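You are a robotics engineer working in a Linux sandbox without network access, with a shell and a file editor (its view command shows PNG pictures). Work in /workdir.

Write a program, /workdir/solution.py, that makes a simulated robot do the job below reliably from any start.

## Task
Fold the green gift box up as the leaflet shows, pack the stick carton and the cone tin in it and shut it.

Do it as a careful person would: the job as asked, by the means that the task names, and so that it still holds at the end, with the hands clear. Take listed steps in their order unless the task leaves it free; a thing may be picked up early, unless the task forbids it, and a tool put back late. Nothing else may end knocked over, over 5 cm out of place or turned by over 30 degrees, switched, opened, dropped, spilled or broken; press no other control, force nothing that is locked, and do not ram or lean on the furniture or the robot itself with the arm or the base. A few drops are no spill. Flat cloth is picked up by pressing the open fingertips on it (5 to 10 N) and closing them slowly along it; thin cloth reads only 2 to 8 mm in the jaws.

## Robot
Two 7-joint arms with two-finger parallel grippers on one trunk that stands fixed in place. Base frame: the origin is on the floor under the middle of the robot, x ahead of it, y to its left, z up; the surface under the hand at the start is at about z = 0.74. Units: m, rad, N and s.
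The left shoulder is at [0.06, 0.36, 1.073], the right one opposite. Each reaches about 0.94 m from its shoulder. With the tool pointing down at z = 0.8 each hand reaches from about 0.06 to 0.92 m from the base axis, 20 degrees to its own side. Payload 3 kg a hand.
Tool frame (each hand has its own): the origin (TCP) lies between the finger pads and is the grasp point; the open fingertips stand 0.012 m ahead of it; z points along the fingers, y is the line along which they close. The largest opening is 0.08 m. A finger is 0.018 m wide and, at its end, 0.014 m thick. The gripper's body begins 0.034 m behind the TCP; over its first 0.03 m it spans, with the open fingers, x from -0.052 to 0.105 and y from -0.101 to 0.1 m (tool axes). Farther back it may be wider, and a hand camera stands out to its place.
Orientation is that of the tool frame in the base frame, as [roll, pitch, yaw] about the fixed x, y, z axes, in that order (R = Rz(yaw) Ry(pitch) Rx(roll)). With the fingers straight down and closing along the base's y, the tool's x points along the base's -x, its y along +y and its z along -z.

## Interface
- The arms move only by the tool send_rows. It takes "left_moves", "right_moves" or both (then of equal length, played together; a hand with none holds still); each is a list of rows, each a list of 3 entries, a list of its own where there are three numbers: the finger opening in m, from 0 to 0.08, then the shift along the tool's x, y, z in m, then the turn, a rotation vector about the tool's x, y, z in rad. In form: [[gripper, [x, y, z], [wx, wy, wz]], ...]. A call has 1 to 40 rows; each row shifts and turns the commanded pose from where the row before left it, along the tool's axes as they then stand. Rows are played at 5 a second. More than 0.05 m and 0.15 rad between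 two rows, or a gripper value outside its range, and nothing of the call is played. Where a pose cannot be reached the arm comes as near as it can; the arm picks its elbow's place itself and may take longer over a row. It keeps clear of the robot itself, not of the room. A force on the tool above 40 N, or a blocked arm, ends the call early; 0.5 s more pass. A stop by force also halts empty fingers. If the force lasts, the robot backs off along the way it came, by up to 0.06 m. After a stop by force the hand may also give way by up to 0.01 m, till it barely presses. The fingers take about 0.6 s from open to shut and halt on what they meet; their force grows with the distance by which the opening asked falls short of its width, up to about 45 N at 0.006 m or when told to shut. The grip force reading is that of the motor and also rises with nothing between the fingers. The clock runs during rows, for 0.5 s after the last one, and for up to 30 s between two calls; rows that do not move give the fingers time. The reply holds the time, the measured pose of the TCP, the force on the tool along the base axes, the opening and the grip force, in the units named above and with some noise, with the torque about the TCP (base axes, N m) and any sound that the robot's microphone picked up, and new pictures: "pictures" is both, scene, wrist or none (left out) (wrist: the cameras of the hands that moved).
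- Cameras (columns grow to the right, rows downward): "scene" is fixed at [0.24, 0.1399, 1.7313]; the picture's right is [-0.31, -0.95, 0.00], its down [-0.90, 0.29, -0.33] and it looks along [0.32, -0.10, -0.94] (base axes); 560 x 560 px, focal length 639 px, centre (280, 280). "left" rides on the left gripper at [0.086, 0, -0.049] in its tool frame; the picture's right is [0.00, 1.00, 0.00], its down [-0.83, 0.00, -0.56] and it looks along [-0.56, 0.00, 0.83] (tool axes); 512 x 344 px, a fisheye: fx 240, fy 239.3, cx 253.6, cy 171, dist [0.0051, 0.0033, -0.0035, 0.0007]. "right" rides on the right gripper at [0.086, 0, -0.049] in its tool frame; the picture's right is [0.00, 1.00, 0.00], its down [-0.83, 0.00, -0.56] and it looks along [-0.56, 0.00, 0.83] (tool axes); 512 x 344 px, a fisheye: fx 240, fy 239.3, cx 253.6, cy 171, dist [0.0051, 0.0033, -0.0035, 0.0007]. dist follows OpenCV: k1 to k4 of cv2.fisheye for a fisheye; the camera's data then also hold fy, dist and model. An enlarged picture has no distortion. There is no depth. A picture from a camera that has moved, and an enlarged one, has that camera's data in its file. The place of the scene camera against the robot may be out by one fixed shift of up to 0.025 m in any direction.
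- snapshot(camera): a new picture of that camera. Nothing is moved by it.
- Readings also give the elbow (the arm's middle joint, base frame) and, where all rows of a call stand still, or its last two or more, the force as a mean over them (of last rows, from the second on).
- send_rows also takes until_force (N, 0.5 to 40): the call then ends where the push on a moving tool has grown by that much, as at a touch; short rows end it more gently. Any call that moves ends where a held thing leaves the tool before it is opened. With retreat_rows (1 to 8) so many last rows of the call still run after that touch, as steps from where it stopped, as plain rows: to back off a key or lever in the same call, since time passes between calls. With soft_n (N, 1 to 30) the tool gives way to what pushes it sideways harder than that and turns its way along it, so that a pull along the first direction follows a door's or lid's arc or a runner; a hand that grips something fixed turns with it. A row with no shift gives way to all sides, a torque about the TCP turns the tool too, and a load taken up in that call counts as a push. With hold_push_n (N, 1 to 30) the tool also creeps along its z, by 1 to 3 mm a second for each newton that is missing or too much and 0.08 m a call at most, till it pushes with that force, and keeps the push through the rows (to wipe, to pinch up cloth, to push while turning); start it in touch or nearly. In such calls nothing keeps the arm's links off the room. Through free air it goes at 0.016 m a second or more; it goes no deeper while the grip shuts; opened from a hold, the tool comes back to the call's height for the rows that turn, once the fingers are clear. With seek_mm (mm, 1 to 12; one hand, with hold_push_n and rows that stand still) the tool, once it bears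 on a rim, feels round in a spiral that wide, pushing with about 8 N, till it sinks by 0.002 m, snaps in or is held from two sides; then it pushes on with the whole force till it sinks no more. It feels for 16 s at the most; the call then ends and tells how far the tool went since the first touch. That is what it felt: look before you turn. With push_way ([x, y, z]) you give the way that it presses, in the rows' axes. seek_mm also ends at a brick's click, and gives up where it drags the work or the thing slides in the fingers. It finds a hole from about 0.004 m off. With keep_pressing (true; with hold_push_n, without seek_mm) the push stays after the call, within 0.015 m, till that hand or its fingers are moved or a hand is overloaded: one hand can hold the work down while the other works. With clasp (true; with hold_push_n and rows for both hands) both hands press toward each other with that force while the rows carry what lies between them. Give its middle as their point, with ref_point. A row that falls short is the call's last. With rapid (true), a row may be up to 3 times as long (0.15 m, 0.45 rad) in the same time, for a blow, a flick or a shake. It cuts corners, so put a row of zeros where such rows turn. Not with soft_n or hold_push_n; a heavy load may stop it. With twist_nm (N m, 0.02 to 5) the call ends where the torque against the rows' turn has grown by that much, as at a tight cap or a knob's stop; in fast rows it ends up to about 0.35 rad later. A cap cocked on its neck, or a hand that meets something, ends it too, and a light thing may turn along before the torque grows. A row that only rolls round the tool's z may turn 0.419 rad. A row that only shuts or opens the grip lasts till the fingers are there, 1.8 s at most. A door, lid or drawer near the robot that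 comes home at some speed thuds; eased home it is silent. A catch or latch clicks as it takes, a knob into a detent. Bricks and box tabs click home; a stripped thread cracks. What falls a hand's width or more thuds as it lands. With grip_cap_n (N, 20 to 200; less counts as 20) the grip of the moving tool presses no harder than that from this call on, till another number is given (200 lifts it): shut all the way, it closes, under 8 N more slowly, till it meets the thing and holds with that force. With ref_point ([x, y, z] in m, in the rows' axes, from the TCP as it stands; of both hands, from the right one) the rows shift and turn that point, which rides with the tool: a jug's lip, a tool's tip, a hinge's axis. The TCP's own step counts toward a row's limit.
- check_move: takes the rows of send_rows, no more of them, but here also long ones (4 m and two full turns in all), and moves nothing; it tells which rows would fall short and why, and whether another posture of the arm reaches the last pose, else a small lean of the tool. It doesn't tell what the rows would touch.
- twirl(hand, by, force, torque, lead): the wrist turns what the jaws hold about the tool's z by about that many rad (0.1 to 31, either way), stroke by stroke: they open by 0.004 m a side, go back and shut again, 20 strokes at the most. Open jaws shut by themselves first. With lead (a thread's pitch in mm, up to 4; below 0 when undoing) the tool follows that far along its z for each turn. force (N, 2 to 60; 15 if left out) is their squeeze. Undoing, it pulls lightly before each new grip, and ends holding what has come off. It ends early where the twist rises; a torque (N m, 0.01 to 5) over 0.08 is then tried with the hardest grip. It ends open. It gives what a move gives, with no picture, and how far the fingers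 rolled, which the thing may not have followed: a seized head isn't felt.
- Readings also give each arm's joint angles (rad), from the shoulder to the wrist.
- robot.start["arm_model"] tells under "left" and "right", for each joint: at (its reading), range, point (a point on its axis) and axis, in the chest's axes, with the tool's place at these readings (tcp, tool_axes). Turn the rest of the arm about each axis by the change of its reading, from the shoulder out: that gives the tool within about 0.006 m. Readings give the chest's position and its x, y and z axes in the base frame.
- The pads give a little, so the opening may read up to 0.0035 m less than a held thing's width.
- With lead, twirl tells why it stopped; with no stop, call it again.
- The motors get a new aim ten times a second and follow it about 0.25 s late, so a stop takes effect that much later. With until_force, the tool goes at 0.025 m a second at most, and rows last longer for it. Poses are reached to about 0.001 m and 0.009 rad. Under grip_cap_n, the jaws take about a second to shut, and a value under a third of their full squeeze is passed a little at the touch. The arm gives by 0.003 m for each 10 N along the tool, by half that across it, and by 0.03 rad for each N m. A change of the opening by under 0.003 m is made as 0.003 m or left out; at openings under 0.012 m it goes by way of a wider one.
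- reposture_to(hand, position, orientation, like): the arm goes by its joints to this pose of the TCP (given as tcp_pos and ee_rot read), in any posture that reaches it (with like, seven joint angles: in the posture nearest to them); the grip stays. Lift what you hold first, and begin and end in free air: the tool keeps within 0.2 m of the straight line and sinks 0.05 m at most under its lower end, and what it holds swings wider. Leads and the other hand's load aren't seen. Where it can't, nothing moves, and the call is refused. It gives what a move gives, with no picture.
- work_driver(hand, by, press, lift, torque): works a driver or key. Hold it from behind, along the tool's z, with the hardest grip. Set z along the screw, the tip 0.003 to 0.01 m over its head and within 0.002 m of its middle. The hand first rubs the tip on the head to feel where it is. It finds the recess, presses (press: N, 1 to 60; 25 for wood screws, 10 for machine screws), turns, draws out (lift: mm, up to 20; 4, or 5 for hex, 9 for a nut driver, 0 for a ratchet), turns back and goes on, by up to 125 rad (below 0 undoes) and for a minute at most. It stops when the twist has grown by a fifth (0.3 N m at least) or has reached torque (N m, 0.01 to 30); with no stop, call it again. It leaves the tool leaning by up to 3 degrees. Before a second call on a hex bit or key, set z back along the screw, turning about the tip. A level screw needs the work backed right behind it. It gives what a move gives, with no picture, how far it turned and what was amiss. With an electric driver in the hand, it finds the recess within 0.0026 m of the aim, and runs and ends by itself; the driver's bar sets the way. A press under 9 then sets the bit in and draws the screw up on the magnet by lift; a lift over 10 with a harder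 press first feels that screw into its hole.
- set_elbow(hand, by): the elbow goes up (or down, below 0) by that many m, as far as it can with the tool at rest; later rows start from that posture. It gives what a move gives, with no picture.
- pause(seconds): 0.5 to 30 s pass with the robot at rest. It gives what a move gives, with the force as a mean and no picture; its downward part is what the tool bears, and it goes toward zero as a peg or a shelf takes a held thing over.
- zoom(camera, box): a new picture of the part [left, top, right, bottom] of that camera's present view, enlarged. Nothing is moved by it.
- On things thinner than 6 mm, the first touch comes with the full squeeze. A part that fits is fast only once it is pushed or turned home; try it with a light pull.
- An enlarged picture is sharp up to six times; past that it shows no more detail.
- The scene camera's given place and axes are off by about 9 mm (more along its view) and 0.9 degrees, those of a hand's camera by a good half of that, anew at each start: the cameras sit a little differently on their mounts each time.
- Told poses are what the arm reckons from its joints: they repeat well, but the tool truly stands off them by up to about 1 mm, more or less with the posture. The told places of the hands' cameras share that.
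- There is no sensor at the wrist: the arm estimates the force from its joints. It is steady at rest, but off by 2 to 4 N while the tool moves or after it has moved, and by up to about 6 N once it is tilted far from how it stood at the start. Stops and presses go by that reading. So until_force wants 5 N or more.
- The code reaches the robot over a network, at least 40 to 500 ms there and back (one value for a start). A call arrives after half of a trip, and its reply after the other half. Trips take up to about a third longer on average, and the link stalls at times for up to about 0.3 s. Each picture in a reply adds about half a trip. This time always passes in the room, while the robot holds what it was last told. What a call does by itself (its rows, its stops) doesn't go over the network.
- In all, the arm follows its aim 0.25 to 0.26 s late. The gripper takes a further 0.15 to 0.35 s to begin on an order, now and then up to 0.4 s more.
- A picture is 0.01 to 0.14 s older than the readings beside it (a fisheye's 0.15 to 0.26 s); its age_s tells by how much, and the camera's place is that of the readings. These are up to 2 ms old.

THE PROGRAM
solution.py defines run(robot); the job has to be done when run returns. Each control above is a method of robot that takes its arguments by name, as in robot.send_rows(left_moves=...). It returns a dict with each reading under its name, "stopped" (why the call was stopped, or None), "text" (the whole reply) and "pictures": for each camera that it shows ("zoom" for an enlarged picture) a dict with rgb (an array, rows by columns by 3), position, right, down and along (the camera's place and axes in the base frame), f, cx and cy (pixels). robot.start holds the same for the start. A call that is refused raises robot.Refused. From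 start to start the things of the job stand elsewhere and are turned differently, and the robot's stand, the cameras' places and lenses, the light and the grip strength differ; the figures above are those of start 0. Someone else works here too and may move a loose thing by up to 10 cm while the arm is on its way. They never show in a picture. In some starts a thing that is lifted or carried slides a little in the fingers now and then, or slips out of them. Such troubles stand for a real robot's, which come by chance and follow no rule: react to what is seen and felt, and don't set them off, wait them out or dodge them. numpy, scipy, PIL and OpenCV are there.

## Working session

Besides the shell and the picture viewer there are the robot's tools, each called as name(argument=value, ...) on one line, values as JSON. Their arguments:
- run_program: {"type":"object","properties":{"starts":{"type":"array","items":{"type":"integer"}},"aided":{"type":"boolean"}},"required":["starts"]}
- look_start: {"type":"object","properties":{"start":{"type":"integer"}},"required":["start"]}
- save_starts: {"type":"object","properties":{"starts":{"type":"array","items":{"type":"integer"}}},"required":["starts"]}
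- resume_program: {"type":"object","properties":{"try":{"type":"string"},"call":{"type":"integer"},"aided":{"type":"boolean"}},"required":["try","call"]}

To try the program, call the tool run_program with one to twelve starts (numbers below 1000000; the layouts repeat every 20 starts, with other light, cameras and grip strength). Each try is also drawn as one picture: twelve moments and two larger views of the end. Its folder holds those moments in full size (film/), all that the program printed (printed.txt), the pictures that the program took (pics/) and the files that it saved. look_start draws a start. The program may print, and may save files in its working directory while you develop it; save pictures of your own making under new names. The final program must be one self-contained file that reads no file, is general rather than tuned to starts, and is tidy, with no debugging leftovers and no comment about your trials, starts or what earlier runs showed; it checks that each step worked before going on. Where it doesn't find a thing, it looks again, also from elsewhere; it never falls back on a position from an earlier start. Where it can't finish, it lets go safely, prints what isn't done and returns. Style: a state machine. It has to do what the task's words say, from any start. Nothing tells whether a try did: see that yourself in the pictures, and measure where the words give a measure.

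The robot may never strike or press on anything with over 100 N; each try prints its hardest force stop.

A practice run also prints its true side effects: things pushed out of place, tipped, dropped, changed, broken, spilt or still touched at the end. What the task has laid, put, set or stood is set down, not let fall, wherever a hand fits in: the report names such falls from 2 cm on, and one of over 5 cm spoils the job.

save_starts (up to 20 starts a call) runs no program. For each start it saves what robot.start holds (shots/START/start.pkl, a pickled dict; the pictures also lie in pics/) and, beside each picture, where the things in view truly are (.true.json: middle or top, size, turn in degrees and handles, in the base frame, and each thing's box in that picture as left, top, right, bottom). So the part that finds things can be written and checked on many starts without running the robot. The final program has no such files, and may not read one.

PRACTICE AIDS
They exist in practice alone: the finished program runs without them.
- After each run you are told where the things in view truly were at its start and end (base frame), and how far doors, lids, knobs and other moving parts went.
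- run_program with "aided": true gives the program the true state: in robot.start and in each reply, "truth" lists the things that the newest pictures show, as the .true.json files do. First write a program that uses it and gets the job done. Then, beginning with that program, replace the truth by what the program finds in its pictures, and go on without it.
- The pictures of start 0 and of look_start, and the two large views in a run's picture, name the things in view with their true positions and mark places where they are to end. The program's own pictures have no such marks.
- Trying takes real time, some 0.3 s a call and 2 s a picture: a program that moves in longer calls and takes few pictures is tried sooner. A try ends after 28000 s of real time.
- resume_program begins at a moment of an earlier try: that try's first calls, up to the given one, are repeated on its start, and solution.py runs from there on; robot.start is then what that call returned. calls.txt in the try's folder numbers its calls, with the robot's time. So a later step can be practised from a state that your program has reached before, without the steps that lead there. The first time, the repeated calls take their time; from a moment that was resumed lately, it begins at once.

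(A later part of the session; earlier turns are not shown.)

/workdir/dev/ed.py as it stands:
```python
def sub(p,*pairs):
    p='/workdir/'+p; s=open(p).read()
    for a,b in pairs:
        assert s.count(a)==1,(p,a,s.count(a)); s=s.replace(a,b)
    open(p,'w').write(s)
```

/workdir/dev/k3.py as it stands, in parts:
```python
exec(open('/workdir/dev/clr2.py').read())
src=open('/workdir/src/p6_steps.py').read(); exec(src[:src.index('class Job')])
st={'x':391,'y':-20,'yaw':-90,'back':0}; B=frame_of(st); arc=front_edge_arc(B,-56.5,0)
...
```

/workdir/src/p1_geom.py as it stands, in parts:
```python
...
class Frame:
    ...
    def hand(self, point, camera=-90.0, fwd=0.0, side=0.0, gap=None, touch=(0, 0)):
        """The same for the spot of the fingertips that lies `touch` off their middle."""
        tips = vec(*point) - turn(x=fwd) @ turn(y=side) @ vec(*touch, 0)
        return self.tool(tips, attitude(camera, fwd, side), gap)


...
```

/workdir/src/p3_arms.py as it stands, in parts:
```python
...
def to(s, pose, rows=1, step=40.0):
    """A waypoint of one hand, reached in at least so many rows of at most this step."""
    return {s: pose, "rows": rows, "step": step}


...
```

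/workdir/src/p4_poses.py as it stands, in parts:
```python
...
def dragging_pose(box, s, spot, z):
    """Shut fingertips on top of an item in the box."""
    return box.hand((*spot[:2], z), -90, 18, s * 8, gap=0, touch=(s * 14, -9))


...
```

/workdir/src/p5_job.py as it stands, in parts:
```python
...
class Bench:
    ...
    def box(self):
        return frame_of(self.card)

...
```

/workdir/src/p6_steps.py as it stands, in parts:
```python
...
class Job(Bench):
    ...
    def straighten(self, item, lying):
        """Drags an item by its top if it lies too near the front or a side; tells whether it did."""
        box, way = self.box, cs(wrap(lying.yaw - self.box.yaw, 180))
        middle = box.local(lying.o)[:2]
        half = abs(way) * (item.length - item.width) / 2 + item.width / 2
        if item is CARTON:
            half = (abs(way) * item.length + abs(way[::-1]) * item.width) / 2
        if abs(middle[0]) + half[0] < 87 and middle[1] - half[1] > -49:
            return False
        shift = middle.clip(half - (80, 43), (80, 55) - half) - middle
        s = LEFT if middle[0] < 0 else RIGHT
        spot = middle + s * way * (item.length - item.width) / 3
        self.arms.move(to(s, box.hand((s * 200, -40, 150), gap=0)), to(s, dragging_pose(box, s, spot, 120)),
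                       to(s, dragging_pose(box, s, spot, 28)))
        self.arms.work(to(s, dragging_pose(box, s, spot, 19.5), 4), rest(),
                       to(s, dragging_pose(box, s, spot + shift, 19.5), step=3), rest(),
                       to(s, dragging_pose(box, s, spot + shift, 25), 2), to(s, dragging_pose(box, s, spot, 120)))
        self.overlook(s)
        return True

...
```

```bash
cd /workdir && cat src/p5_job.py && cat dev/tail.py dev/build.py
```

```text
# ---------------------------------------------------------------- keeping track of things

class Bench:
    """The arms, what is known of the things on the table, and the holds that the steps share."""

    def __init__(self, robot):
        self.arms = Arms(robot)
        self.card, self.slack = {}, {}
        self.desk = None
        self.items = {}
        self.tries = Counter()

    @property
    def box(self):
        return frame_of(self.card)

    def expect(self, angles, slack):
        """Notes the angles at which panels should now stand, and by how much they may not."""
        self.card.update(angles)
        self.slack.update(dict.fromkeys(angles, slack))

    def require(self, name, low, high=180):
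        if not low <= self.card[name] <= high:
            raise Trouble(f"the {name} stands at {self.card[name]:.0f} degrees")

    def stands_at(self, goal, margin):
        return np.linalg.norm(self.box.o - goal.o) < margin and abs(wrap(self.box.yaw - goal.yaw)) < margin / 3

    def look(self, *sides, scan=None):
        """Finds the box again; `scan` names panels that may stand anywhere in a range of angles."""
        views = self.arms.views(*sides)
        self.card = follow_card(views, self.card, self.slack, scan or {})
        return views

    def overlook(self, *sides):
        """Brings hands that are clear of the box to its sides, in a good posture."""
        poses = {s: overlook_pose(self.box, s) for s in sides}
        self.arms.move(poses)
        for s in sides:
            joints = self.arms.reply[f"{NAME[s]}_joint angles"]
            if max(abs(joints[2]), abs(joints[4])) > 0.4:
                self.arms.reposture(s, poses[s])

    def let_go(self):
        """Frees both hands from whatever they touch and lifts them clear."""
        arms = self.arms
        if arms.load:
            self.set_down()
        for s in NAME:
            pose = arms.measured(s).opened(arms.aim[s].gap)
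            if pose.p[2] > 190 and arms.width(s) > 60:
                continue
            if arms.width(s) > 1.5:
                pose = pose.opened(max(pose.gap, 40))
            free = pose.drawn_back(60)
            arms.work(to(s, pose, 2), rest(3), to(s, free, step=15), to(s, free.raised(max(0, 260 - free.p[2]))))

    def recover(self, folds):
        """Frees the hands and finds the box again, if need be from other places."""
        self.let_go()
        if not self.desk:
            return
        self.slack.update(dict.fromkeys(folds, 6))
        for shift in ((0, 0, 0), (-60, 0, 70), (50, 0, 110)):
            self.overlook(*NAME)
            self.arms.move(both(lambda s: self.arms.aim[s].moved(shift)))
            with suppress(Trouble):
                self.look(*NAME, scan=folds)
                self.overlook(*NAME)
                return
        raise Trouble("the box was not found again")

    def touch_table(self, pose_at, sides):
        """The height at which fingertips that come down meet the table; 0 where they are beyond its edge."""
        self.arms.work(*({s: pose_at(s, z) for s in sides} | rest(rows) for z, rows in ((10, 1), (2.5, 2), (-3, 5))),
                       rest())
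        return {s: self.arms.lag(s)[2] - 3 if self.arms.lag(s)[2] > 1.2 else 0.0 for s in sides}

    def pin(self, s, pose, depth, pull=0.0):
        """Presses the card to the table; `pull` is the force along Y that the hand will bear."""
        sink = unit((SHOULDER[s] - pose.p) * (1, 1, 0)) * (0.5, 0.28, 0) - UP
        brace = self.box.R @ vec(0, pull, 0) * (0.42, 0.3, 0)
        self.arms.work(to(s, pose.raised(10)), to(s, pose.raised(2.5), 2), to(s, pose, 2),
                       to(s, pose.moved(2.5 * sink), 2), to(s, pose.moved(depth * sink + brace), 3), rest(2))
        if not depth - 2.2 < self.arms.lag(s)[2] < depth + 4:
            raise Trouble("the fingertips did not land on the card")

    def unpin(self, s, pose, height):
        self.arms.work(to(s, pose.raised(3), 3), to(s, pose.raised(3 + height)))

    def pinch(self, s, thickness):
        self.arms.work(grip(s, 0), rest(3))
        if abs(self.arms.width(s) - thickness) > 1.8:
            raise Trouble("the fingers missed the card")

    def hold_front(self, s):
        """Takes the front wall, draws the box to where the hands can reach its sides and presses it down."""
        box, goal = self.box, self.second_place()
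        self.arms.move(to(s, box.hand((s * 150, -70, 140), -90 + s * 90, side=s * 15, gap=40)),
                       to(s, front_grip_pose(box, s, 100)), to(s, front_grip_pose(box, s, 29), step=25))
        self.pinch(s, CARD)
        if not self.stands_at(goal, 12):
            self.arms.work(to(s, front_grip_pose(box, s, 29.5), 2),
                           {s: front_grip_pose(goal, s, 29.5), -s: overlook_pose(goal, -s), "step": 12}, rest())
            self.card.update(x=goal.o[0], y=goal.o[1], yaw=goal.yaw)
            box = goal
        self.arms.work(to(s, front_grip_pose(box, s, 25), 3), rest())
        return box

    def release_front(self, s, box):
        self.arms.work(to(s, front_grip_pose(box, s, 29), 2), grip(s, 40), rest(2),
                       to(s, front_grip_pose(box, s, 110)), to(s, front_grip_pose(box, s, 140).moved(box.R[:, 0] * s * 110)))

    def hold_tuck(self, s):
        """Takes the tuck flap from above, stands the lid upright and presses the box down by it."""
        box, arms = self.box, self.arms
        angle = self.card["back"] + 0.7 * self.card["lid"]
        arms.move(to(s, box.hand((s * 160, 20, 275), -90 + s * 80, side=s * 10, gap=80)),
                  to(s, tuck_grip_pose(box, s, angle, 255)), to(s, tuck_grip_pose(box, s, angle, 203), step=25))
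        self.pinch(s, CARD)
        arms.work(to(s, tuck_grip_pose(box, s, angle, 200.5), 2),
                  *through(s, (tuck_grip_pose(box, s, a, 200.5) for a in np.linspace(angle, 90, 5)[1:])),
                  to(s, tuck_grip_pose(box, s, 90, 199.5)), rest())
        self.expect({"back": 89.5, "lid": 0.5}, 1.0)
        return box

    def release_tuck(self, s, box):
        self.arms.work(to(s, tuck_grip_pose(box, s, 90, 203), 2), grip(s, 80), rest(2),
                       to(s, tuck_grip_pose(box, s, 90, 260)),
                       to(s, box.hand((s * 200, 10, 270), -90 + s * 75, side=s * 10)))

    # ------------------------------------------------------------ the items

    def on_desk(self):
        desk = self.desk
        region = footprint(WORLD, (desk.edge - 20, desk.end - 20), (desk.foot + 60, desk.end + 1220))
        return region & ~footprint(self.box, (-100, -55), (100, 55))

    def note_items(self, views, items=(CARTON, TIN)):
        """Takes the items' places from pictures; tells whether all were seen whole."""
        sightings = {item: best_sighting(views, self.card, item, self.on_desk()) for item in items}
        for item, seen in sightings.items():
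            if seen and (seen.whole or item not in self.items):
                self.items[item] = seen.frame
        return all(seen and seen.whole for seen in sightings.values())

    def search_item(self, item):
        """Looks over the table from several places till the item shows."""
        self.items.pop(item, None)
        for x, y, outward in ((400, 220, 0), (480, 330, 0), (560, 300, 150), (520, 250, -40)):
            self.arms.move(both(lambda s: survey_pose(s, x, self.box.o[1] / 2 - s * y, 290, outward, -10 * cs(outward)[0])))
            if self.note_items(self.arms.views(*NAME), [item]):
                break
        self.overlook(*NAME)
        if item not in self.items:
            raise Trouble(f"the {item.name} was not found")

    def hand_for(self, item):
        return LEFT if self.items[item].o[1] > self.box.o[1] else RIGHT

    def room(self):
        """How far each cell lies from things that are tall enough to meet a hand."""
        desk = self.desk
        tall = footprint(WORLD, (desk.foot + 15, desk.middle - 225), (2000, desk.middle + 225))
        tall |= GRID[..., 1] < desk.end - 20
        if self.card.get("front", 0) > 30:
            tall |= footprint(self.box, (-150, -62), (150, 66))
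        return cv2.distanceTransform((~tall).astype(np.uint8), cv2.DIST_L2, 5) * CELL

    def grasp_pose(self, s, item, offset):
        """The open hand round an item, `offset` from its middle, turned so that it has room."""
        lying, room = self.items[item], self.room()
        if item is TIN:
            cameras = [180 + s * outward for outward in (0, 45, 90, -45, 135)]
        else:
            cameras = [lying.yaw, lying.yaw + 180]
        poses = [WORLD.hand((*(lying.o[:2] + offset * cs(camera)), 9), camera, gap=80) for camera in cameras]
        outline = vec((-52, 0, 0), (110, 0, 0), *((x, y, 0) for x in (-20, 20) for y in (-101, -50, 50, 101)))

        def merit(pose):
            i, j = ((pose.p + outline @ pose.R.T - GRID[0, 0])[:, :2] / CELL).clip(0, vec(*room.shape) - 1).astype(int).T
            turned = outward_turn(s, pose)
            return (min(room[i, j].min(), 25) - abs(turned - 30) / 20 - 50 * (not -55 < turned < 190)
                    - max(0, from_shoulder(s, pose.p) - 770))

        return max(poses, key=merit)

    def pick(self, item, offset=0.0):
        """Takes an item off the table, after a last look from just above it. Gives the hand."""
        arms = self.arms
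        for _ in range(4):
            if item not in self.items:
                self.search_item(item)
            s, before = self.hand_for(item), self.items[item]
            pose = self.grasp_pose(s, item, offset)
            arms.move(to(s, pose.raised(130)), to(s, pose.raised(65)))
            seen = best_sighting(arms.views(s), self.card, item, self.on_desk())
            if seen:
                self.items[item] = seen.frame
                if seen.whole and np.linalg.norm(seen.frame.o - before.o) < 25 and self.hand_for(item) == s:
                    break
            arms.move(to(s, pose.raised(170)))
            if not self.note_items(arms.views(s), [item]) and not seen:
                self.overlook(s)
                del self.items[item]
        else:
            raise Trouble(f"the {item.name} was not seen clearly")
        pose = self.grasp_pose(s, item, offset)
        arms.move(to(s, pose.raised(45)), to(s, pose.raised(16)))
        arms.move(to(s, pose, 3), until_force=12)
        arms.move(grip(s, 0), rest(4), grip_cap_n=20)
        if abs(arms.width(s) - (item.width - 1.3)) > 3:
            raise Trouble(f"the fingers missed the {item.name}")
        arms.load = s, pose.opened(0)
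        del self.items[item]
        return s

    def put(self, gap, clear):
        """Opens the hand that holds an item and takes it away to a pose."""
        s, self.arms.load = self.arms.load[0], None
        self.arms.move(grip(s, gap), rest(2))
        self.arms.move(to(s, clear.opened(gap), step=30), grip_cap_n=200)

    def set_down(self, pose=None):
        """Sets the held item on the table, by default where it was taken."""
        s, pose = self.arms.load[0], pose or self.arms.load[1]
        height = max(60, self.arms.aim[s].p[2] - pose.p[2])
        self.arms.move(to(s, self.arms.aim[s].raised(pose.p[2] + height - self.arms.aim[s].p[2])),
                       to(s, pose.raised(height)), to(s, pose.raised(10)), to(s, pose.raised(0.3), 3), rest())
        self.put(80, pose.raised(120))

    def park(self, item, busy):
        """Moves an item to the nearest bare spot outside a part of the table."""
        s, lying, desk = self.hand_for(item), self.items[item], self.desk
        for other, frame in self.items.items():
            if other is not item:
                busy = busy | grown(under_item(other, frame), 70)
        free = ~grown(busy, 15) & grown(desk.bare | grown(under_item(item, lying), 30), -15)
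        handy = (self.room() > 125) & (from_shoulder(s, GRID) < 700) & (GRID[..., 0] > 330)
        handy &= s * (self.second_place().o[1] - GRID[..., 1]) > 290
        options = []
        for yaw in (0, 90):
            size = np.ceil(vec(item.width, item.length)[::1 if yaw else -1] / CELL).astype(int)
            spots = GRID[handy & (cv2.erode(free.astype(np.uint8), np.ones(size)) > 0)]
            cost = np.linalg.norm(spots - lying.o, axis=1) + abs(wrap(yaw - lying.yaw, 180))
            if len(spots):
                options.append((cost.min(), Frame(*spots[np.argmin(cost), :2], yaw)))
        if not options:
            raise Trouble(f"there is no room to put the {item.name} aside")
        spot = min(options, key=lambda option: option[0])[1]
        s = self.pick(item)
        taken = self.arms.load[1]
        outward = wrap(s * (spot.yaw - 180) - 45, 180) + 45 if item is CARTON else outward_turn(s, taken)
        self.set_down(WORLD.hand((*spot.o[:2], 9), 180 + s * outward, gap=0))
        self.items[item] = spot
        self.note_items(self.arms.views(s), [item])
        self.overlook(s)

    def first_place(self):
        """Where the front and back walls are raised: the front edge well on the table or well off it."""
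        edge = self.desk.edge
        return Frame(max(385, edge + (145 if edge < 285 else 80)), ramp(edge, (300, 380), (-20, -60)), -90)

    def second_place(self):
        """Where the rest is done."""
        return Frame(max(min(480, self.desk.foot - 240), self.desk.edge + 85), 60, -90)



# ======== development harness
import pickle, traceback, time as _time, builtins
np.set_printoptions(precision=1,suppress=True,linewidth=200)
_log=open('log.txt','w',buffering=1)
def print(*a): _log.write(' '.join(str(x) for x in a)+'\n')
_N={'front wall':'front','back wall':'back','lid':'lid','tuck flap':'tuck'}
for _s in ('left','right'):
    _N.update({f'{_s} front ear':f'{_s} front ear',f'{_s} back ear':f'{_s} back ear',f'{_s} lid wing':f'{_s} wing',f'{_s} outer wall':f'{_s} outer',f'{_s} wall top':f'{_s} top',f'{_s} inner wall':f'{_s} inner'})
_short=lambda k:k if ' ' not in k else ''.join(w[0] for w in k.split())
class Spy:
    def __init__(s,r): s.r=r; s.start=r.start; s.Refused=r.Refused; s.T={}; s.n=CALL0; s.t=r.start.get('time',0)
    def __getattr__(s,k):
        f=getattr(s.r,k)
        def g(**a):
            r=f(**a); s.n+=1; s.t=r.get('time',s.t)
            for t in r.get('truth') or []: s.T[t['name'].replace('green gift box ','')]=t
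            ex=' | '.join(l for l in r['text'].split('\n') if l and not l.startswith(('time:','left_','right_','chest','left joints allow','right joints allow','stops so far')) and 'picture' not in l[:12])
            if ex and k!='snapshot': print(f'  NOTE #{s.n} {s.t:.0f}s',k,ex[:260])
            return r
        return g
def true_card(T):
    P={'front wall':(0,-56.5),'left outer wall':(-108.2,0),'right outer wall':(108.2,0),'green gift box':(0,0),'back wall':(0,56.5)}
    st={_N[k]:t['now'] for k,t in T.items() if k in _N and 'now' in t}
    if 'green gift box' not in T: return st
    b=T['green gift box']; pitch=b.get('tilt',0) if b.get('tilt',0)>3 else 0
    if pitch: st['pitch']=min(pitch+.5,st.get('back',pitch)); st['back']=st.get('back',pitch)-st['pitch']
    a=[(v[0],56.5-(56.5-v[1])*cs(pitch)[0]) for k,v in P.items() if k in T]; c=[(T[k].get('pivot') or T[k]['centre'])[:2] for k in P if k in T]
    a=np.array(a); c=np.array(c)*1000
    A=a-a.mean(0); C=c-c.mean(0); th=np.degrees(np.arctan2((A[:,0]*C[:,1]-A[:,1]*C[:,0]).sum(),(A*C).sum())) if len(a)>2 else b['yaw']
    o=c.mean(0)-turn(z=th)[:2,:2]@a.mean(0); st.update(x=o[0],y=o[1],yaw=th); return st
_ag=[]; _agreement=agreement
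def agreement(*a): _ag.append(round(float(_agreement(*a)),2)); return _ag[-1]
def look(self,*sides,scan=None):
    spy=self.arms.robot; spy.T={}; views=self.arms.views(*sides); tr=true_card(spy.T); prior=dict(self.card); err=None; t0=_time.process_time()
    try: est=follow_card(views,dict(self.card),self.slack,scan or {})
    except Trouble as e: est=None; err=e
    pickle.dump(dict(pics=[(v.raw,v.side,{s:tuple(h) for s,h in v.hands.items()}) for v in views],prior=prior,slack=dict(self.slack),scan=scan,truth=tr,state=self.state,T=spy.T),open(f'look{spy.n:03d}.pkl','wb'))
    o=f'  look #{spy.n} {spy.t:.0f}s '
    if est:
        o+=f"ag {_ag[-1]:.2f} at {vec(est['x'],est['y'],est['yaw'])} cpu {_time.process_time()-t0:.1f} "
        if 'x' in tr: o+=f"err {frame_of(tr).local(frame_of(est).o)[:2]} {wrap(est['yaw']-tr['yaw']):.1f} "
    else: o+=f'LOST {_ag[-2:]} '
    o+=' '.join(f"{_short(k)}={tr.get(k,np.nan):.0f}/{(est or {}).get(k,0):.0f}" for k in ['pitch',*PANELS] if (k in (scan or {}) or abs(tr.get(k,(est or {}).get(k,0))-(est or prior).get(k,0))>3))
    print(o)
    if TRUST and 'x' in tr and (not est or TRUST>1): self.card={**(est or prior),**{k:v for k,v in tr.items() if k in ('x','y','yaw') or k in self.card}}
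    elif err: raise err
    else: self.card=est
    return views
Bench.look=look
_vi=View.__init__
def _vinit(self,picture,side,hands): _vi(self,picture,side,hands); self.raw=dict(picture)
View.__init__=_vinit
_mv=Arms.move
def _move(self,*w,**k):
    try: _mv(self,*w,**k)
    finally:
        import sys; f=sys._getframe(1); f=f.f_back if f.f_code.co_name=='work' else f
        _mlog.write(f"#{self.robot.n} {self.robot.t:.0f}s {f.f_code.co_name}:{f.f_lineno} "+' '.join(f"{NAME[s][0]} {self.aim[s].p.round()} e{self.lag(s)} F{vec(*self.reply[NAME[s]+'_force']).round()} w{self.width(s):.1f} j{vec(*self.reply[NAME[s]+'_joint angles'])}" for s in NAME)+'\n')
Arms.move=_move; _mlog=open('moves.txt','w',buffering=1)
_ji=Job.__init__
def _jinit(self,robot):
    _ji(self,Spy(robot)); self.state='survey'
    if RESUME:
        d=pickle.loads(RESUME); self.card,self.slack=d['card'],d['slack']; self.desk=Desk(*d['desk'][:4],np.unpackbits(d['desk'][4])[:334*534].reshape(334,534)>0)
        self.items={(CARTON if k=='stick carton' else TIN):Frame(*v) for k,v in d['items'].items()}; self.arms.aim={s:Pose(*p) for s,p in d['aim'].items()}; self.state=d['state']; self.arms.offset={s:vec(*(self.card.get((s,i),0) for i in (6,7,99))) for s in NAME}
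Job.__init__=_jinit
def checkpoint(job,state):
    spy=job.arms.robot; job.state=state; print(f'== {state} #{spy.n} {spy.t:.0f}s')
    if job.desk:
        if state=='align' and job.tries[state]<2: print('  desk',vec(*job.desk[:4]),'card',vec(*(job.card[k] for k in ('x','y','yaw'))),{k.name:(v.o[:2].round(),round(v.yaw)) for k,v in job.items.items()},*[vec(*(job.card.get((s,i),0) for i in range(9))) for s in NAME])
        pickle.dump(dict(card=job.card,slack=job.slack,desk=(*job.desk[:4],np.packbits(job.desk.bare)),items={k.name:(*v.o[:2],v.yaw) for k,v in job.items.items()},aim={s:tuple(p) for s,p in job.arms.aim.items()},state=state),open(f'ck{spy.n:03d}.pkl','wb'))
class Stop(BaseException): pass
def _wrap(name,st):
    def act(job):
        if name==STOP: raise Stop
        checkpoint(job,name)
        try: return st.action(job)
        except Exception as e:
            tb=traceback.extract_tb(e.__traceback__); print('  at',' > '.join(f'{f.name}:{f.lineno}' for f in tb[1:] if f.name not in('_move','work','<lambda>')))
            spy=job.arms.robot; spy.T={}; [spy.snapshot(camera=c) for c in('scene','left','right')]
            print(f'  #{spy.n} true',{_short(k):round(float(v),1) for k,v in true_card(spy.T).items() if abs(v)>1.5},{k:(1000*vec(*spy.T[k]['centre'])-TABLE).round().tolist() for k in('stick carton','cone tin') if k in spy.T})
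            if NORETRY: raise Stop
            raise
    return st._replace(action=act)
for _k in STATES: STATES[_k]=_wrap(_k,STATES[_k])
_st=Job.straighten
def _straighten(self,item,lying):
    T=self.arms.robot.T.get(item.name); B=self.box
    print('  packed',item.name,B.local(lying.o)[:2],round(wrap(lying.yaw-B.yaw,180)),'true',T and (B.local(1000*vec(*T['centre'])-TABLE),round(wrap(T['yaw']-B.yaw,180)))); return _st(self,item,lying)
Job.straighten=_straighten
_run=run
def run(robot):
    try: _run(robot)
    except Stop: pass
    except Exception: print(traceback.format_exc()[-900:])
    print('END')
import sys,glob,os
# usage: build.py [final] [trust] [stop=state] [ck=run/call]
a=dict((x.split('=')+[''])[:2] for x in sys.argv[1:])
src=''.join(open(f).read().rstrip('\n')+'\n\n\n' for f in sorted(glob.glob('/workdir/src/p*.py'),key=lambda f:f.replace('_','0'))).rstrip('\n')+'\n'
if 'final' not in a:
    res=b''; c0=0
    if 'ck' in a:
        r,c=a['ck'].split('/'); c0=int(c); d=glob.glob(f'/workdir/runs/{r}*')[0]; res=open(f'{d}/ck{c0:03d}.pkl','rb').read(); print(os.path.basename(d),c0)
    if res: import pickle; first=a.get('first') or pickle.loads(res)['state']; src=src.replace('name, troubled = order[0], False',f'name, troubled = {first!r}, {"troubled" in a}')
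    if 'call' in a: c0=int(a['call'])
    src+=f"\nTRUST={int(a.get('trust','0') or 1)}; STOP={a.get('stop','')!r}; NORETRY={'noretry' in a}; CALL0={c0}; RESUME={res!r}\n"+open('/workdir/dev/tail.py').read()
    if 'extra' in a: src+=open('/workdir/dev/'+a['extra']).read().replace('exec(XLIB)',open('/workdir/dev/xlib.py').read())
open('/workdir/solution.py','w').write(src); compile(src,'s','exec')
```

```bash
cd /workdir && cat src/p3_arms.py src/p4_poses.py
```

```text
# ---------------------------------------------------------------- moving

def to(s, pose, rows=1, step=40.0):
    """A waypoint of one hand, reached in at least so many rows of at most this step."""
    return {s: pose, "rows": rows, "step": step}


def both(pose_of, rows=1, step=40.0):
    return {LEFT: pose_of(LEFT), RIGHT: pose_of(RIGHT), "rows": rows, "step": step}


def through(s, poses, step=40.0):
    return [to(s, pose, step=step) for pose in poses]


def grip(s, gap):
    return {s: Pose(None, None, gap)}


def rest(rows=1):
    return {"rows": rows}


def rotation_vector(a, b):
    return Rotation.from_matrix(a.T @ b).as_rotvec()


def outward_turn(s, pose):
    """How far a hand's camera is turned from the robot towards the hand's own side."""
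    return (s * np.degrees(np.arctan2(-pose.R[1, 0], -pose.R[0, 0])) + 110) % 360 - 110


def rows_between(start, ways):
    """The poses of both hands, row by row, along a list of waypoints."""
    path, now = [], start
    for way in ways:
        goal = {s: Pose(*(old if new is None else new for old, new in zip(now[s], way.get(s, now[s]))))
                for s in NAME}
        swings, turns, count = {}, {}, way.get("rows", 1)
        for s in NAME:
            swing = s * (outward_turn(s, goal[s]) - outward_turn(s, now[s]))
            swings[s] = swing if abs(swing) > 120 else 0.0
            turns[s] = rotation_vector(turn(z=swings[s]) @ now[s].R, goal[s].R)
            count = max(count, np.linalg.norm(goal[s].p - now[s].p) / way.get("step", 40.0),
                        (np.linalg.norm(turns[s]) + np.radians(abs(swings[s]))) / 0.13)
        count = int(np.ceil(count - 1e-6))
        path += [{s: Pose(now[s].p + t * (goal[s].p - now[s].p),
                          turn(z=t * swings[s]) @ now[s].R @ cv2.Rodrigues(t * turns[s])[0], goal[s].gap)
                  for s in NAME} for t in np.arange(1, count + 1) / count]
        now = goal
    return path


class Arms:
    """Both arms, with the poses that they were last told to take."""

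    def __init__(self, robot):
        self.robot, self.reply, self.heard = robot, robot.start, ""
        self.offset = {s: np.zeros(3) for s in NAME}
        self.aim = {s: self.measured(s) for s in NAME}
        self.load = None

    def correct(self, s, offset):
        """Notes by how much a hand truly stands off the place that its arm tells."""
        self.aim = {**self.aim, s: self.aim[s].moved(offset - self.offset[s])}
        self.offset[s] = offset

    def measured(self, s):
        axes = Rotation.from_euler("xyz", self.reply[f"{NAME[s]}_ee_rot"]).as_matrix()
        return Pose(1000 * vec(*self.reply[f"{NAME[s]}_tcp_pos"]) - TABLE + self.offset[s], axes, self.width(s))

    def width(self, s):
        return float(np.clip(1000 * self.reply[f"{NAME[s]}_width"], 0, 80))

    def lag(self, s):
        """How far a hand is held off its aim."""
        return self.measured(s).p - self.aim[s].p

    def move(self, *ways, resumes=0, **options):
        """Follows waypoints. After a stop by force it takes up the way again, so many times."""
        movers = hands = [s for s in NAME if any(s in way for way in ways)] or [LEFT]
        path, self.heard, shortfalls = rows_between(self.aim, ways), "", 0
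        while path:
            batch = path[:40]
            self.reply = self.robot.send_rows(**{f"{NAME[s]}_moves": self._rows(s, batch) for s in hands}, **options)
            text = self.reply["text"]
            self.heard += " ".join(re.findall(r"heard:.*", text))
            stop = re.search(r"(?:stopped|ended) \D*(\d+).*", text)
            short = re.search(r"out of reach\D*(\d+)", text)
            row = int(np.clip(int((stop or short)[1]), 1, len(batch))) if stop or short else len(batch)
            told, path = batch[row - 1], path[row:]
            if not stop:
                self.aim = {s: self.measured(s).opened(told[s].gap) if f"{NAME[s]} hand out of reach" in text
                            else told[s] for s in NAME}
                shortfalls += bool(short)
                if shortfalls > 8 or any(np.linalg.norm(self.aim[s].p - told[s].p) > 15 for s in NAME):
                    raise Trouble("a pose was out of reach")
                path = rows_between(self.aim, path[:1]) + path[1:] if short else path
                continue
            emptied = "left the tool" in stop[0]
            self.aim = {s: self.measured(s).opened(told[s].gap) if s in hands or not emptied else told[s] for s in NAME}
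            if emptied and self.load:
                self.load = None
                raise Trouble("an item slipped from the fingers")
            if not emptied:
                if resumes == 0:
                    raise Trouble("a hand met something")
                resumes, hands = resumes - 1, list(NAME)
            holds = [to(s, told[s], step=2) for s in hands if s not in movers]
            path = rows_between(self.aim, [*holds, {**told, "step": 2.0}]) + path

    def work(self, *ways, **options):
        """The same in touch with the card, where a brief jolt is no reason to give up."""
        self.move(*ways, resumes=2, **options)

    def _rows(self, s, path):
        poses = [self.aim[s]] + [row[s] for row in path]
        return [[b.gap / 1000, (a.R.T @ (b.p - a.p) / 1000).tolist(), rotation_vector(a.R, b.R).tolist()]
                for a, b in zip(poses, poses[1:])]

    def reposture(self, s, pose):
        """Goes to a pose with the elbow up and the wrist well bent."""
        try:
            self.reply = self.robot.reposture_to(
                hand=NAME[s], position=((pose.p - self.offset[s] + TABLE) / 1000).tolist(),
                orientation=Rotation.from_matrix(pose.R).as_euler("xyz").tolist(),
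                like=[0.1, 0.3, 0.0, 2.3, 0.0, 0.5, 0.1 - np.radians(outward_turn(s, pose))])
        except self.robot.Refused:
            self.move(to(s, pose))
            return
        if self.reply["stopped"]:
            self.aim = {h: self.measured(h).opened(self.aim[h].gap) for h in NAME}
            raise Trouble("a hand met something")
        self.aim = {**self.aim, s: pose.opened(self.aim[s].gap)}

    def wait(self, seconds):
        self.robot.pause(seconds=seconds)

    def views(self, *sides):
        """New pictures from the cameras of these hands."""
        hands = {s: self.measured(s) for s in NAME}
        return [View(self.robot.snapshot(camera=NAME[s])["pictures"][NAME[s]], s, hands) for s in sides]


# ---------------------------------------------------------------- where the hands go

UP = vec(0, 0, 1)
SHOULDER = {s: vec(60, -360 * s, 333) for s in NAME}
PIVOT = (0, 40, 0)


def from_shoulder(s, point):
    return np.linalg.norm((point - SHOULDER[s])[..., :2], axis=-1)


def blend(x, knots, table):
    """The row of a table that lies at x between its knots."""
    return [ramp(x, knots, column) for column in np.transpose(table)]


def survey_pose(s, x, y, z, outward=0.0, fwd=0.0, side=0.0):
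    return FACING.hand((-y, x, z), -90 + s * outward, fwd, s * side, gap=80)


def overlook_pose(box, s):
    facing = Frame(np.clip(box.o[0], 380, 540), np.clip(box.o[1], -90, 90), np.clip(wrap(box.yaw + 90), -10, 10) - 90)
    return facing.hand((s * 250, -10, 210), -90 + s * 65, side=s * 12, gap=80)


def slide_path(start, goal, desk):
    """The places through which the flat card slides, keeping off the leaflet."""
    swing, a, b = wrap(goal.yaw - start.yaw), start.world(*PIVOT), goal.world(*PIVOT)
    count = int((np.linalg.norm(b - a) + 2.9 * abs(swing)) / 10) + 2
    path = [start]
    for t in np.arange(1, count + 1) / count:
        R, pivot = turn(z=start.yaw + t * swing), a + t * (b - a)
        pivot[0] = min(pivot[0], desk.foot - 30 - ((EDGE_XY - PIVOT[:2]) @ R[0, :2]).max())
        path.append(Frame(*(pivot - R @ PIVOT)[:2], start.yaw + t * swing))
    return path


def next_slide(start, goal, desk):
    """The next stretch of the card's way; one that lies far turned round needs two."""
    turned = wrap(start.yaw - goal.yaw)
    if abs(turned) <= 100:
        return slide_path(start, goal, desk), 1
    yaw = goal.yaw + 80 * np.sign(turned)
    pivot = vec(min(desk.foot - 280, max(desk.edge + 175, 460)), -60 * np.sign(turned), 0)
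    return slide_path(start, Frame(*(pivot - turn(z=yaw) @ PIVOT)[:2], yaw), desk), -1


def notch_pose(card, s, notch, camera, out, z):
    """Shut fingers in the notch between an ear and a wing, or so far outside it."""
    point = (notch * (127 + out), 123.5 + 0.25 * out, z)
    lean = ramp(from_shoulder(s, card.world(*point)), (735, 800), (0, 12))
    return card.hand(point, camera, side=-notch * lean, gap=0, touch=(-notch * 14, 0))


def front_pose(box, y, z, lean=0.0):
    """The left fingers at the front wall's edge, to both sides of its thumb cut."""
    return box.hand((0, y, z), -90, lean, gap=26, touch=(0, 9))


def rear_pose(box, y, z, lean=0.0):
    """The right fingers behind the lid or the back wall."""
    return box.hand((20, y, z), 90, -lean, gap=70, touch=(0, -9))


def pin_pose(box, y, lean=26):
    """The right fingertips on the card's middle line."""
    return box.hand((0, y, 3 + 9 * cs(lean)[1]), 90, -lean, gap=70)


def front_grip_pose(box, s, z, gap=None):
    return box.hand((s * 60, -56.5 - 0.035 * z, z), -90 + s * 90, 2, s * 20, gap)


def tuck_grip_pose(box, s, angle, radius, gap=None, roll=0.0):
    """A hand on the upright tuck flap; `roll` tips the box up about its edge on that side."""
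    y, z = (56.5, 1.5) + radius * cs(angle)
    pose = box.hand((s * 50, y, z), -90 + s * 90, angle - 90, s * 8, gap)
    tip, edge = box.R @ turn(y=s * roll) @ box.R.T, box.world(s * 108.2, 0, 0)
    return Pose(edge + tip @ (pose.p - edge) + UP * roll / 8.5, tip @ pose.R, gap)


def flap_pose(box, s, hinge, along, normal, posture, gap):
    """A fingertip on the outer face of a flap that swings about an upright hinge."""
    camera, fwd, side, z, radius = posture
    axes = attitude(-90 + s * (camera + 90), fwd, s * side)
    half = 9 * abs(normal @ axes[:, 0]) + (7 if gap else 14) * abs(normal @ axes[:, 1])
    tips = hinge + radius * along + (CARD / 2 + half) * normal
    tips[2] = z
    return box.tool(tips + s * (gap / 2 + 7 if gap else 0) * axes[:, 1], axes, gap)


EAR_POSTURES = {
    "back": ((20, -14, 30, 32, 43), (5, -8, 30, 30, 40), (-35, -6, 38, 32, 38), (-45, -8, 43, 27, 35)),
    "front": ((-75, 5, 15, 31, 36), (-75, 5, 17, 31, 36), (-77, 4, 21, 29, 37), (-78, 2, 23, 29, 35))}
WING_POSTURES = ((-13, -26, 30, 130, 38), (-32, -17, 38, 127, 38), (-52, 7, 44, 126, 38), (-62, 31, 50, 126, 38))


def ear_pose(box, s, wall, wall_angle, angle):
    u, posture = (1 if wall == "back" else -1), blend(angle, (-28, 0, 65, 132), EAR_POSTURES[wall])
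    (c, sn), (wall_c, wall_s) = cs(angle), cs(wall_angle)
    out, inward = vec(s, 0, 0), vec(0, -u * wall_s, wall_c)
    hinge = vec(s * 105, u * (56.5 + posture[3] * wall_c), 0)
    return flap_pose(box, s, hinge, c * out + sn * inward, sn * out - c * inward, posture, 80 if u > 0 else 0)


def wing_pose(box, s, angle):
    c, sn = cs(angle)
    posture = blend(angle, (-10, 50, 110, 165), WING_POSTURES)
    return flap_pose(box, s, vec(s * 97, 56.5, 0), vec(s * c, -sn, 0), vec(s * sn, c, 0), posture, 0)


def side_pose(box, s, x, z, lean, outward=90.0, normal=(1, 0), y=0.0):
    """Shut fingers that touch a side flap, whose outer face has this normal, at a point."""
    axes, normal = attitude(-90 + s * outward, side=s * lean), vec(s * normal[0], 0, normal[1])
    tips = vec(s * x, y, z) + axes[:, :2] @ ((9, 14) * np.sign(np.round(normal @ axes[:, :2], 6)))
    tips[1] = y
    return box.tool(tips, axes, 0)


def raising_pose(box, s, angle, roll=0.0):
    """Shut fingers that lift a side flap to an angle, while the box is tipped by `roll`."""
    short, depth = ramp(angle, (0, 14), (0, 1.2)), ramp(angle, (0, 24, 45, 89), (36, 35, 32, 30))
    lean = ramp(angle, (0, 24, 40, 65, 89), (30, 35, 44, 38, 16))
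    angle += roll
    c, sn = cs(angle)
    end = 216.4 * cs(roll) + (-108.2, 1.5) + (126.3 - short) * vec(c, sn) + 1.5 * vec(sn, -c)
    x, z = end - depth * cs(min(lean, 90 - angle))[::-1]
    outward, y = blend(angle, (56, 86), ((90, 0), (0, -8)))
    return side_pose(box, s, x, z, lean, outward, (sn, -c) if angle > 50 else (1, 0), y)


FOLD_OVER = ((109.7, 96, 15), (98, 95.5, 13), (88, 90, 10), (79.5, 81, 6), (73.5, 71, 2), (71, 64.5, 0),
             (70, 60, 0), (68, 55, 0), (62, 48, 0), (58, 40, 0), (58, 24, 0))


def folding_pose(box, s, x, z, lean, gap=64.0):
    """The back of the inner finger on a side flap."""
    return box.hand((s * x, -8, z), side=s * lean, gap=gap, touch=(-s * (gap / 2 + 14), 0))


def gathering_pose(box, s, angle, lean, gap):
    """The outer fingertip on a side's outer wall, which stands at an angle."""
    x, z = (108.2, 1.5) + 45 * cs(angle) + 1.5 * cs(angle - 90)
    return box.hand((s * x, -8, z), side=s * lean, gap=gap, touch=(s * gap / 2, 0))


def crease_pose(box, angle, gap=None, down=0.0):
    """The right hand on the tuck flap, which is bent forward by an angle."""
    c, sn = cs(angle)
    return box.hand((66, 56.5 - 27 * sn, 172.5 + 27 * c - down), 180, angle, 55, gap)


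def along_lid(angle):
    return vec(-cs(angle)[1], cs(angle)[0])


LID_HINGE = vec(56.5, 62.7)


def tucking_spot(lid, tuck, lean):
    """Where the front finger bears on the tuck flap, as Y and z."""
    flap = lid + tuck
    spot = LID_HINGE + 109.8 * along_lid(lid) + 33 * along_lid(flap) + 1.5 * cs(flap)
    return spot + (14 * (along_lid(flap) + cs(lean)) if flap < 90 + lean else 0)


def lid_pose(box, spot, lean, gap):
    """The right hand with the inner edge of its front fingertip at a spot."""
    return box.hand((0, *(spot + cs(lean) * gap / 2)), 0, lean, gap=gap)


def pressing_pose(box, lid, radius, lean, gap):
    """The same with its rear fingertip on the lid, so far from the hinge."""
    return lid_pose(box, LID_HINGE + radius * along_lid(lid) + 1.5 * cs(lid) - gap * cs(lean), lean, gap)


def dragging_pose(box, s, spot, z):
    """Shut fingertips on top of an item in the box."""
    return box.hand((*spot[:2], z), -90, 18, s * 8, gap=0, touch=(s * 14, -9))


def carton_pose(box, s, gap):
    """The hand that holds the carton by one end, leaning in over the front wall."""
    return box.tool((s * 46, 3, 67), attitude(90 - s * 90, 38, -s * 24), gap)
```

```bash
cd /workdir && python3 - <<'E'
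exec(open('dev/ed.py').read())
sub('src/p6_steps.py',("""to(s, dragging_pose(box, s, spot + shift, 25), 2), to(s, dragging_pose(box, s, spot, 120)))
""","""to(s, dragging_pose(box, s, spot + shift, 25), 2), to(s, dragging_pose(box, s, spot, 120)),
                       to(s, box.hand((s * 200, -40, 150))))
"""))
E
python3 dev/build.py trust
```

```text
(no output)
```

run_program(starts=[0,19], aided=true)

```text
start 0: the program ran to its end; ended at 812 s after 375 calls; force stops 3, the hardest at 40 N; side effects: stick carton was let fall 3 cm into its place; picture: runs/093_start0/film.png
truly, at the start (base frame, m): green gift box middle [0.414, -0.053, 0.741], turned -83.0 degrees; stick carton middle [0.612, 0.272, 0.749], turned -105.0 degrees; green gift box inside top [0.418, -0.052, 0.743], turned -83.0 degrees; cone tin middle [0.666, -0.22, 0.749], turned -170.0 degrees; green gift box left lid wing middle [0.57, 0.088, 0.741], turned to 0.0 degrees (shut 90.0, open 0.0); green gift box right back ear middle [0.516, -0.171, 0.741], turned to 0.0 degrees (shut 90.0, open 0.0); green gift box right outer wall middle [0.432, -0.191, 0.741], turned to 0.0 degrees (shut 90.0, open 0.0); green gift box right wall top middle [0.437, -0.224, 0.741], turned to 0.0 degrees (shut 90.0, open 0.0); green gift box left back ear middle [0.482, 0.087, 0.741], turned to 0.0 degrees (shut 90.0, open 0.0); green gift box right inner wall middle [0.441, -0.257, 0.741], turned to 0.0 degrees (shut 90.0, open 0.0); green gift box right lid wing middle [0.601, -0.149, 0.741], turned to 0.0 degrees (shut 90.0, open 0.0); green gift box right front ear middle [0.346, -0.193, 0.741], turned to -0.0 degrees (shut 90.0, open 0.0); green gift box back wall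 middle [0.501, -0.042, 0.741], turned to -0.0 degrees (shut 90.0, open 0.0); green gift box left inner wall middle [0.388, 0.152, 0.741], turned to 0.0 degrees (shut 90.0, open 0.0); green gift box left wall top middle [0.392, 0.119, 0.741], turned to 0.0 degrees (shut 90.0, open 0.0); green gift box left outer wall middle [0.396, 0.085, 0.741], turned to -0.0 degrees (shut 90.0, open 0.0)
truly, at the end (base frame, m): green gift box middle [0.491, 0.06, 0.741], turned -82.0 degrees; green gift box right wall top middle [0.506, -0.044, 0.803], turned to 89.3 degrees (shut 90.0, open 0.0); green gift box left wall top middle [0.476, 0.165, 0.803], turned to 88.8 degrees (shut 90.0, open 0.0); green gift box right outer wall middle [0.507, -0.047, 0.772], turned to 89.5 degrees (shut 90.0, open 0.0); green gift box left outer wall middle [0.476, 0.168, 0.772], turned to 89.5 degrees (shut 90.0, open 0.0); green gift box right inner wall middle [0.506, -0.04, 0.773], turned to 90.0 degrees (shut 90.0, open 0.0); green gift box left inner wall middle [0.477, 0.161, 0.773], turned to 90.6 degrees (shut 90.0, open 0.0); green gift box lid middle [0.492, 0.061, 0.8], turned to 91.2 degrees (shut 90.0, open 0.0); green gift box front wall middle [0.435, 0.052, 0.772], turned to 89.2 degrees (shut 90.0, open 0.0); green gift box tuck flap middle [0.438, 0.053, 0.771], turned to 88.4 degrees (shut 90.0, open 0.0); green gift box back wall middle [0.547, 0.068, 0.772], turned to 91.2 degrees (shut 90.0, open 0.0); leaflet middle [0.877, -0.085, 0.873], turned -89.0 degrees
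truly, parts that move: green gift box left lid wing turns from 90 (shut) to 0 (open) degrees: 0 at the start, 0 to 163.3 on the way, 96 at the end; green gift box right back ear turns from 90 (shut) to 0 (open) degrees: 0 at the start, -21.3 to 89.9 on the way, 89.5 at the end; green gift box right outer wall turns from 90 (shut) to 0 (open) degrees: 0 at the start, 0 to 90.4 on the way, 89.5 at the end; green gift box right wall top turns from 90 (shut) to 0 (open) degrees: 0 at the start, -0.1 to 99.2 on the way, 89.3 at the end; green gift box left back ear turns from 90 (shut) to 0 (open) degrees: 0 at the start, -21.3 to 89.8 on the way, 89.5 at the end; green gift box right inner wall turns from 90 (shut) to 0 (open) degrees: 0 at the start, 0 to 104.6 on the way, 90 at the end; green gift box right lid wing turns from 90 (shut) to 0 (open) degrees: 0 at the start, 0 to 159.4 on the way, 93.7 at the end; green gift box right front ear turns from 90 (shut) to 0 (open) degrees: -0 at the start, -48.3 to 89.9 on the way, 89.5 at the end

start 19: the program ran to its end; ended at 772 s after 445 calls; force stops 0; side effects: none; picture: runs/093_start19/film.png
truly, at the start (base frame, m): green gift box middle [0.4, -0.112, 0.741], turned -92.0 degrees; stick carton middle [0.492, 0.246, 0.749], turned 118.0 degrees; green gift box inside top [0.404, -0.112, 0.743], turned -92.0 degrees; cone tin middle [0.5, -0.445, 0.749], turned -162.0 degrees; green gift box right inner wall middle [0.394, -0.318, 0.741], turned to 0.0 degrees (shut 90.0, open 0.0); green gift box right back ear middle [0.482, -0.244, 0.741], turned to 0.0 degrees (shut 90.0, open 0.0); green gift box left lid wing middle [0.576, 0.003, 0.741], turned to 0.0 degrees (shut 90.0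, open 0.0); green gift box right lid wing middle [0.57, -0.236, 0.741], turned to 0.0 degrees (shut 90.0, open 0.0); green gift box right wall top middle [0.395, -0.285, 0.741], turned to 0.0 degrees (shut 90.0, open 0.0); green gift box left back ear middle [0.489, 0.016, 0.741], turned to 0.0 degrees (shut 90.0, open 0.0); green gift box right outer wall middle [0.396, -0.251, 0.741], turned to -0.0 degrees (shut 90.0, open 0.0); green gift box left inner wall middle [0.405, 0.094, 0.741], turned to 0.0 degrees (shut 90.0, open 0.0); green gift box left wall top middle [0.404, 0.061, 0.741], turned to 0.0 degrees (shut 90.0, open 0.0); green gift box left outer wall middle [0.404, 0.027, 0.741], turned to -0.0 degrees (shut 90.0, open 0.0); green gift box lid middle [0.572, -0.117, 0.741], turned to -0.0 degrees (shut 90.0, open 0.0); green gift box right front ear middle [0.311, -0.239, 0.741], turned to -0.0 degrees (shut 90.0, open 0.0)
truly, at the end (base frame, m): green gift box middle [0.475, 0.061, 0.741], turned -89.0 degrees; stick carton middle [0.608, 0.353, 0.749], turned 90.0 degrees; green gift box inside top [0.479, 0.061, 0.743], turned -89.0 degrees; cone tin middle [0.5, -0.445, 0.749], turned -162.0 degrees; green gift box left lid wing middle [0.53, 0.181, 0.858], turned to 0.2 degrees (shut 90.0, open 0.0); green gift box right lid wing middle [0.534, -0.058, 0.858], turned to 0.1 degrees (shut 90.0, open 0.0); green gift box left wall top middle [0.473, 0.166, 0.803], turned to 89.4 degrees (shut 90.0, open 0.0); green gift box right wall top middle [0.477, -0.045, 0.803], turned to 88.0 degrees (shut 90.0, open 0.0); green gift box left outer wall middle [0.473, 0.169, 0.772], turned to 89.5 degrees (shut 90.0, open 0.0); green gift box right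 outer wall middle [0.477, -0.048, 0.772], turned to 89.5 degrees (shut 90.0, open 0.0); green gift box left inner wall middle [0.473, 0.162, 0.773], turned to 89.9 degrees (shut 90.0, open 0.0); green gift box right inner wall middle [0.477, -0.041, 0.773], turned to 91.3 degrees (shut 90.0, open 0.0); green gift box tuck flap middle [0.532, 0.062, 0.939], turned to -0.2 degrees (shut 90.0, open 0.0); green gift box lid middle [0.532, 0.062, 0.857], turned to 0.5 degrees (shut 90.0, open 0.0); green gift box front wall middle [0.418, 0.06, 0.772], turned to 89.3 degrees (shut 90.0, open 0.0); green gift box back wall middle [0.532, 0.062, 0.772], turned to 89.6 degrees (shut 90.0, open 0.0)
truly, parts that move: green gift box right inner wall turns from 90 (shut) to 0 (open) degrees: 0 at the start, -0.2 to 109.5 on the way, 91.3 at the end; green gift box right back ear turns from 90 (shut) to 0 (open) degrees: 0 at the start, -20.1 to 90 on the way, 89.5 at the end; green gift box left lid wing turns from 90 (shut) to 0 (open) degrees: 0 at the start, 0 to 0.8 on the way, 0.2 at the end; green gift box right lid wing turns from 90 (shut) to 0 (open) degrees: 0 at the start, -0.5 to 0.1 on the way, 0.1 at the end; green gift box right wall top turns from 90 (shut) to 0 (open) degrees: 0 at the start, -0.1 to 99.2 on the way, 88 at the end; green gift box left back ear turns from 90 (shut) to 0 (open) degrees: 0 at the start, -20.1 to 90 on the way, 89.5 at the end; green gift box right outer wall turns from 90 (shut) to 0 (open) degrees: -0 at the start, -0 to 90.4 on the way, 89.5 at the end; green gift box left inner wall turns from 90 (shut) to 0 (open) degrees: 0 at the start, 0 to 108.9 on the way, 89.9 at the end
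```

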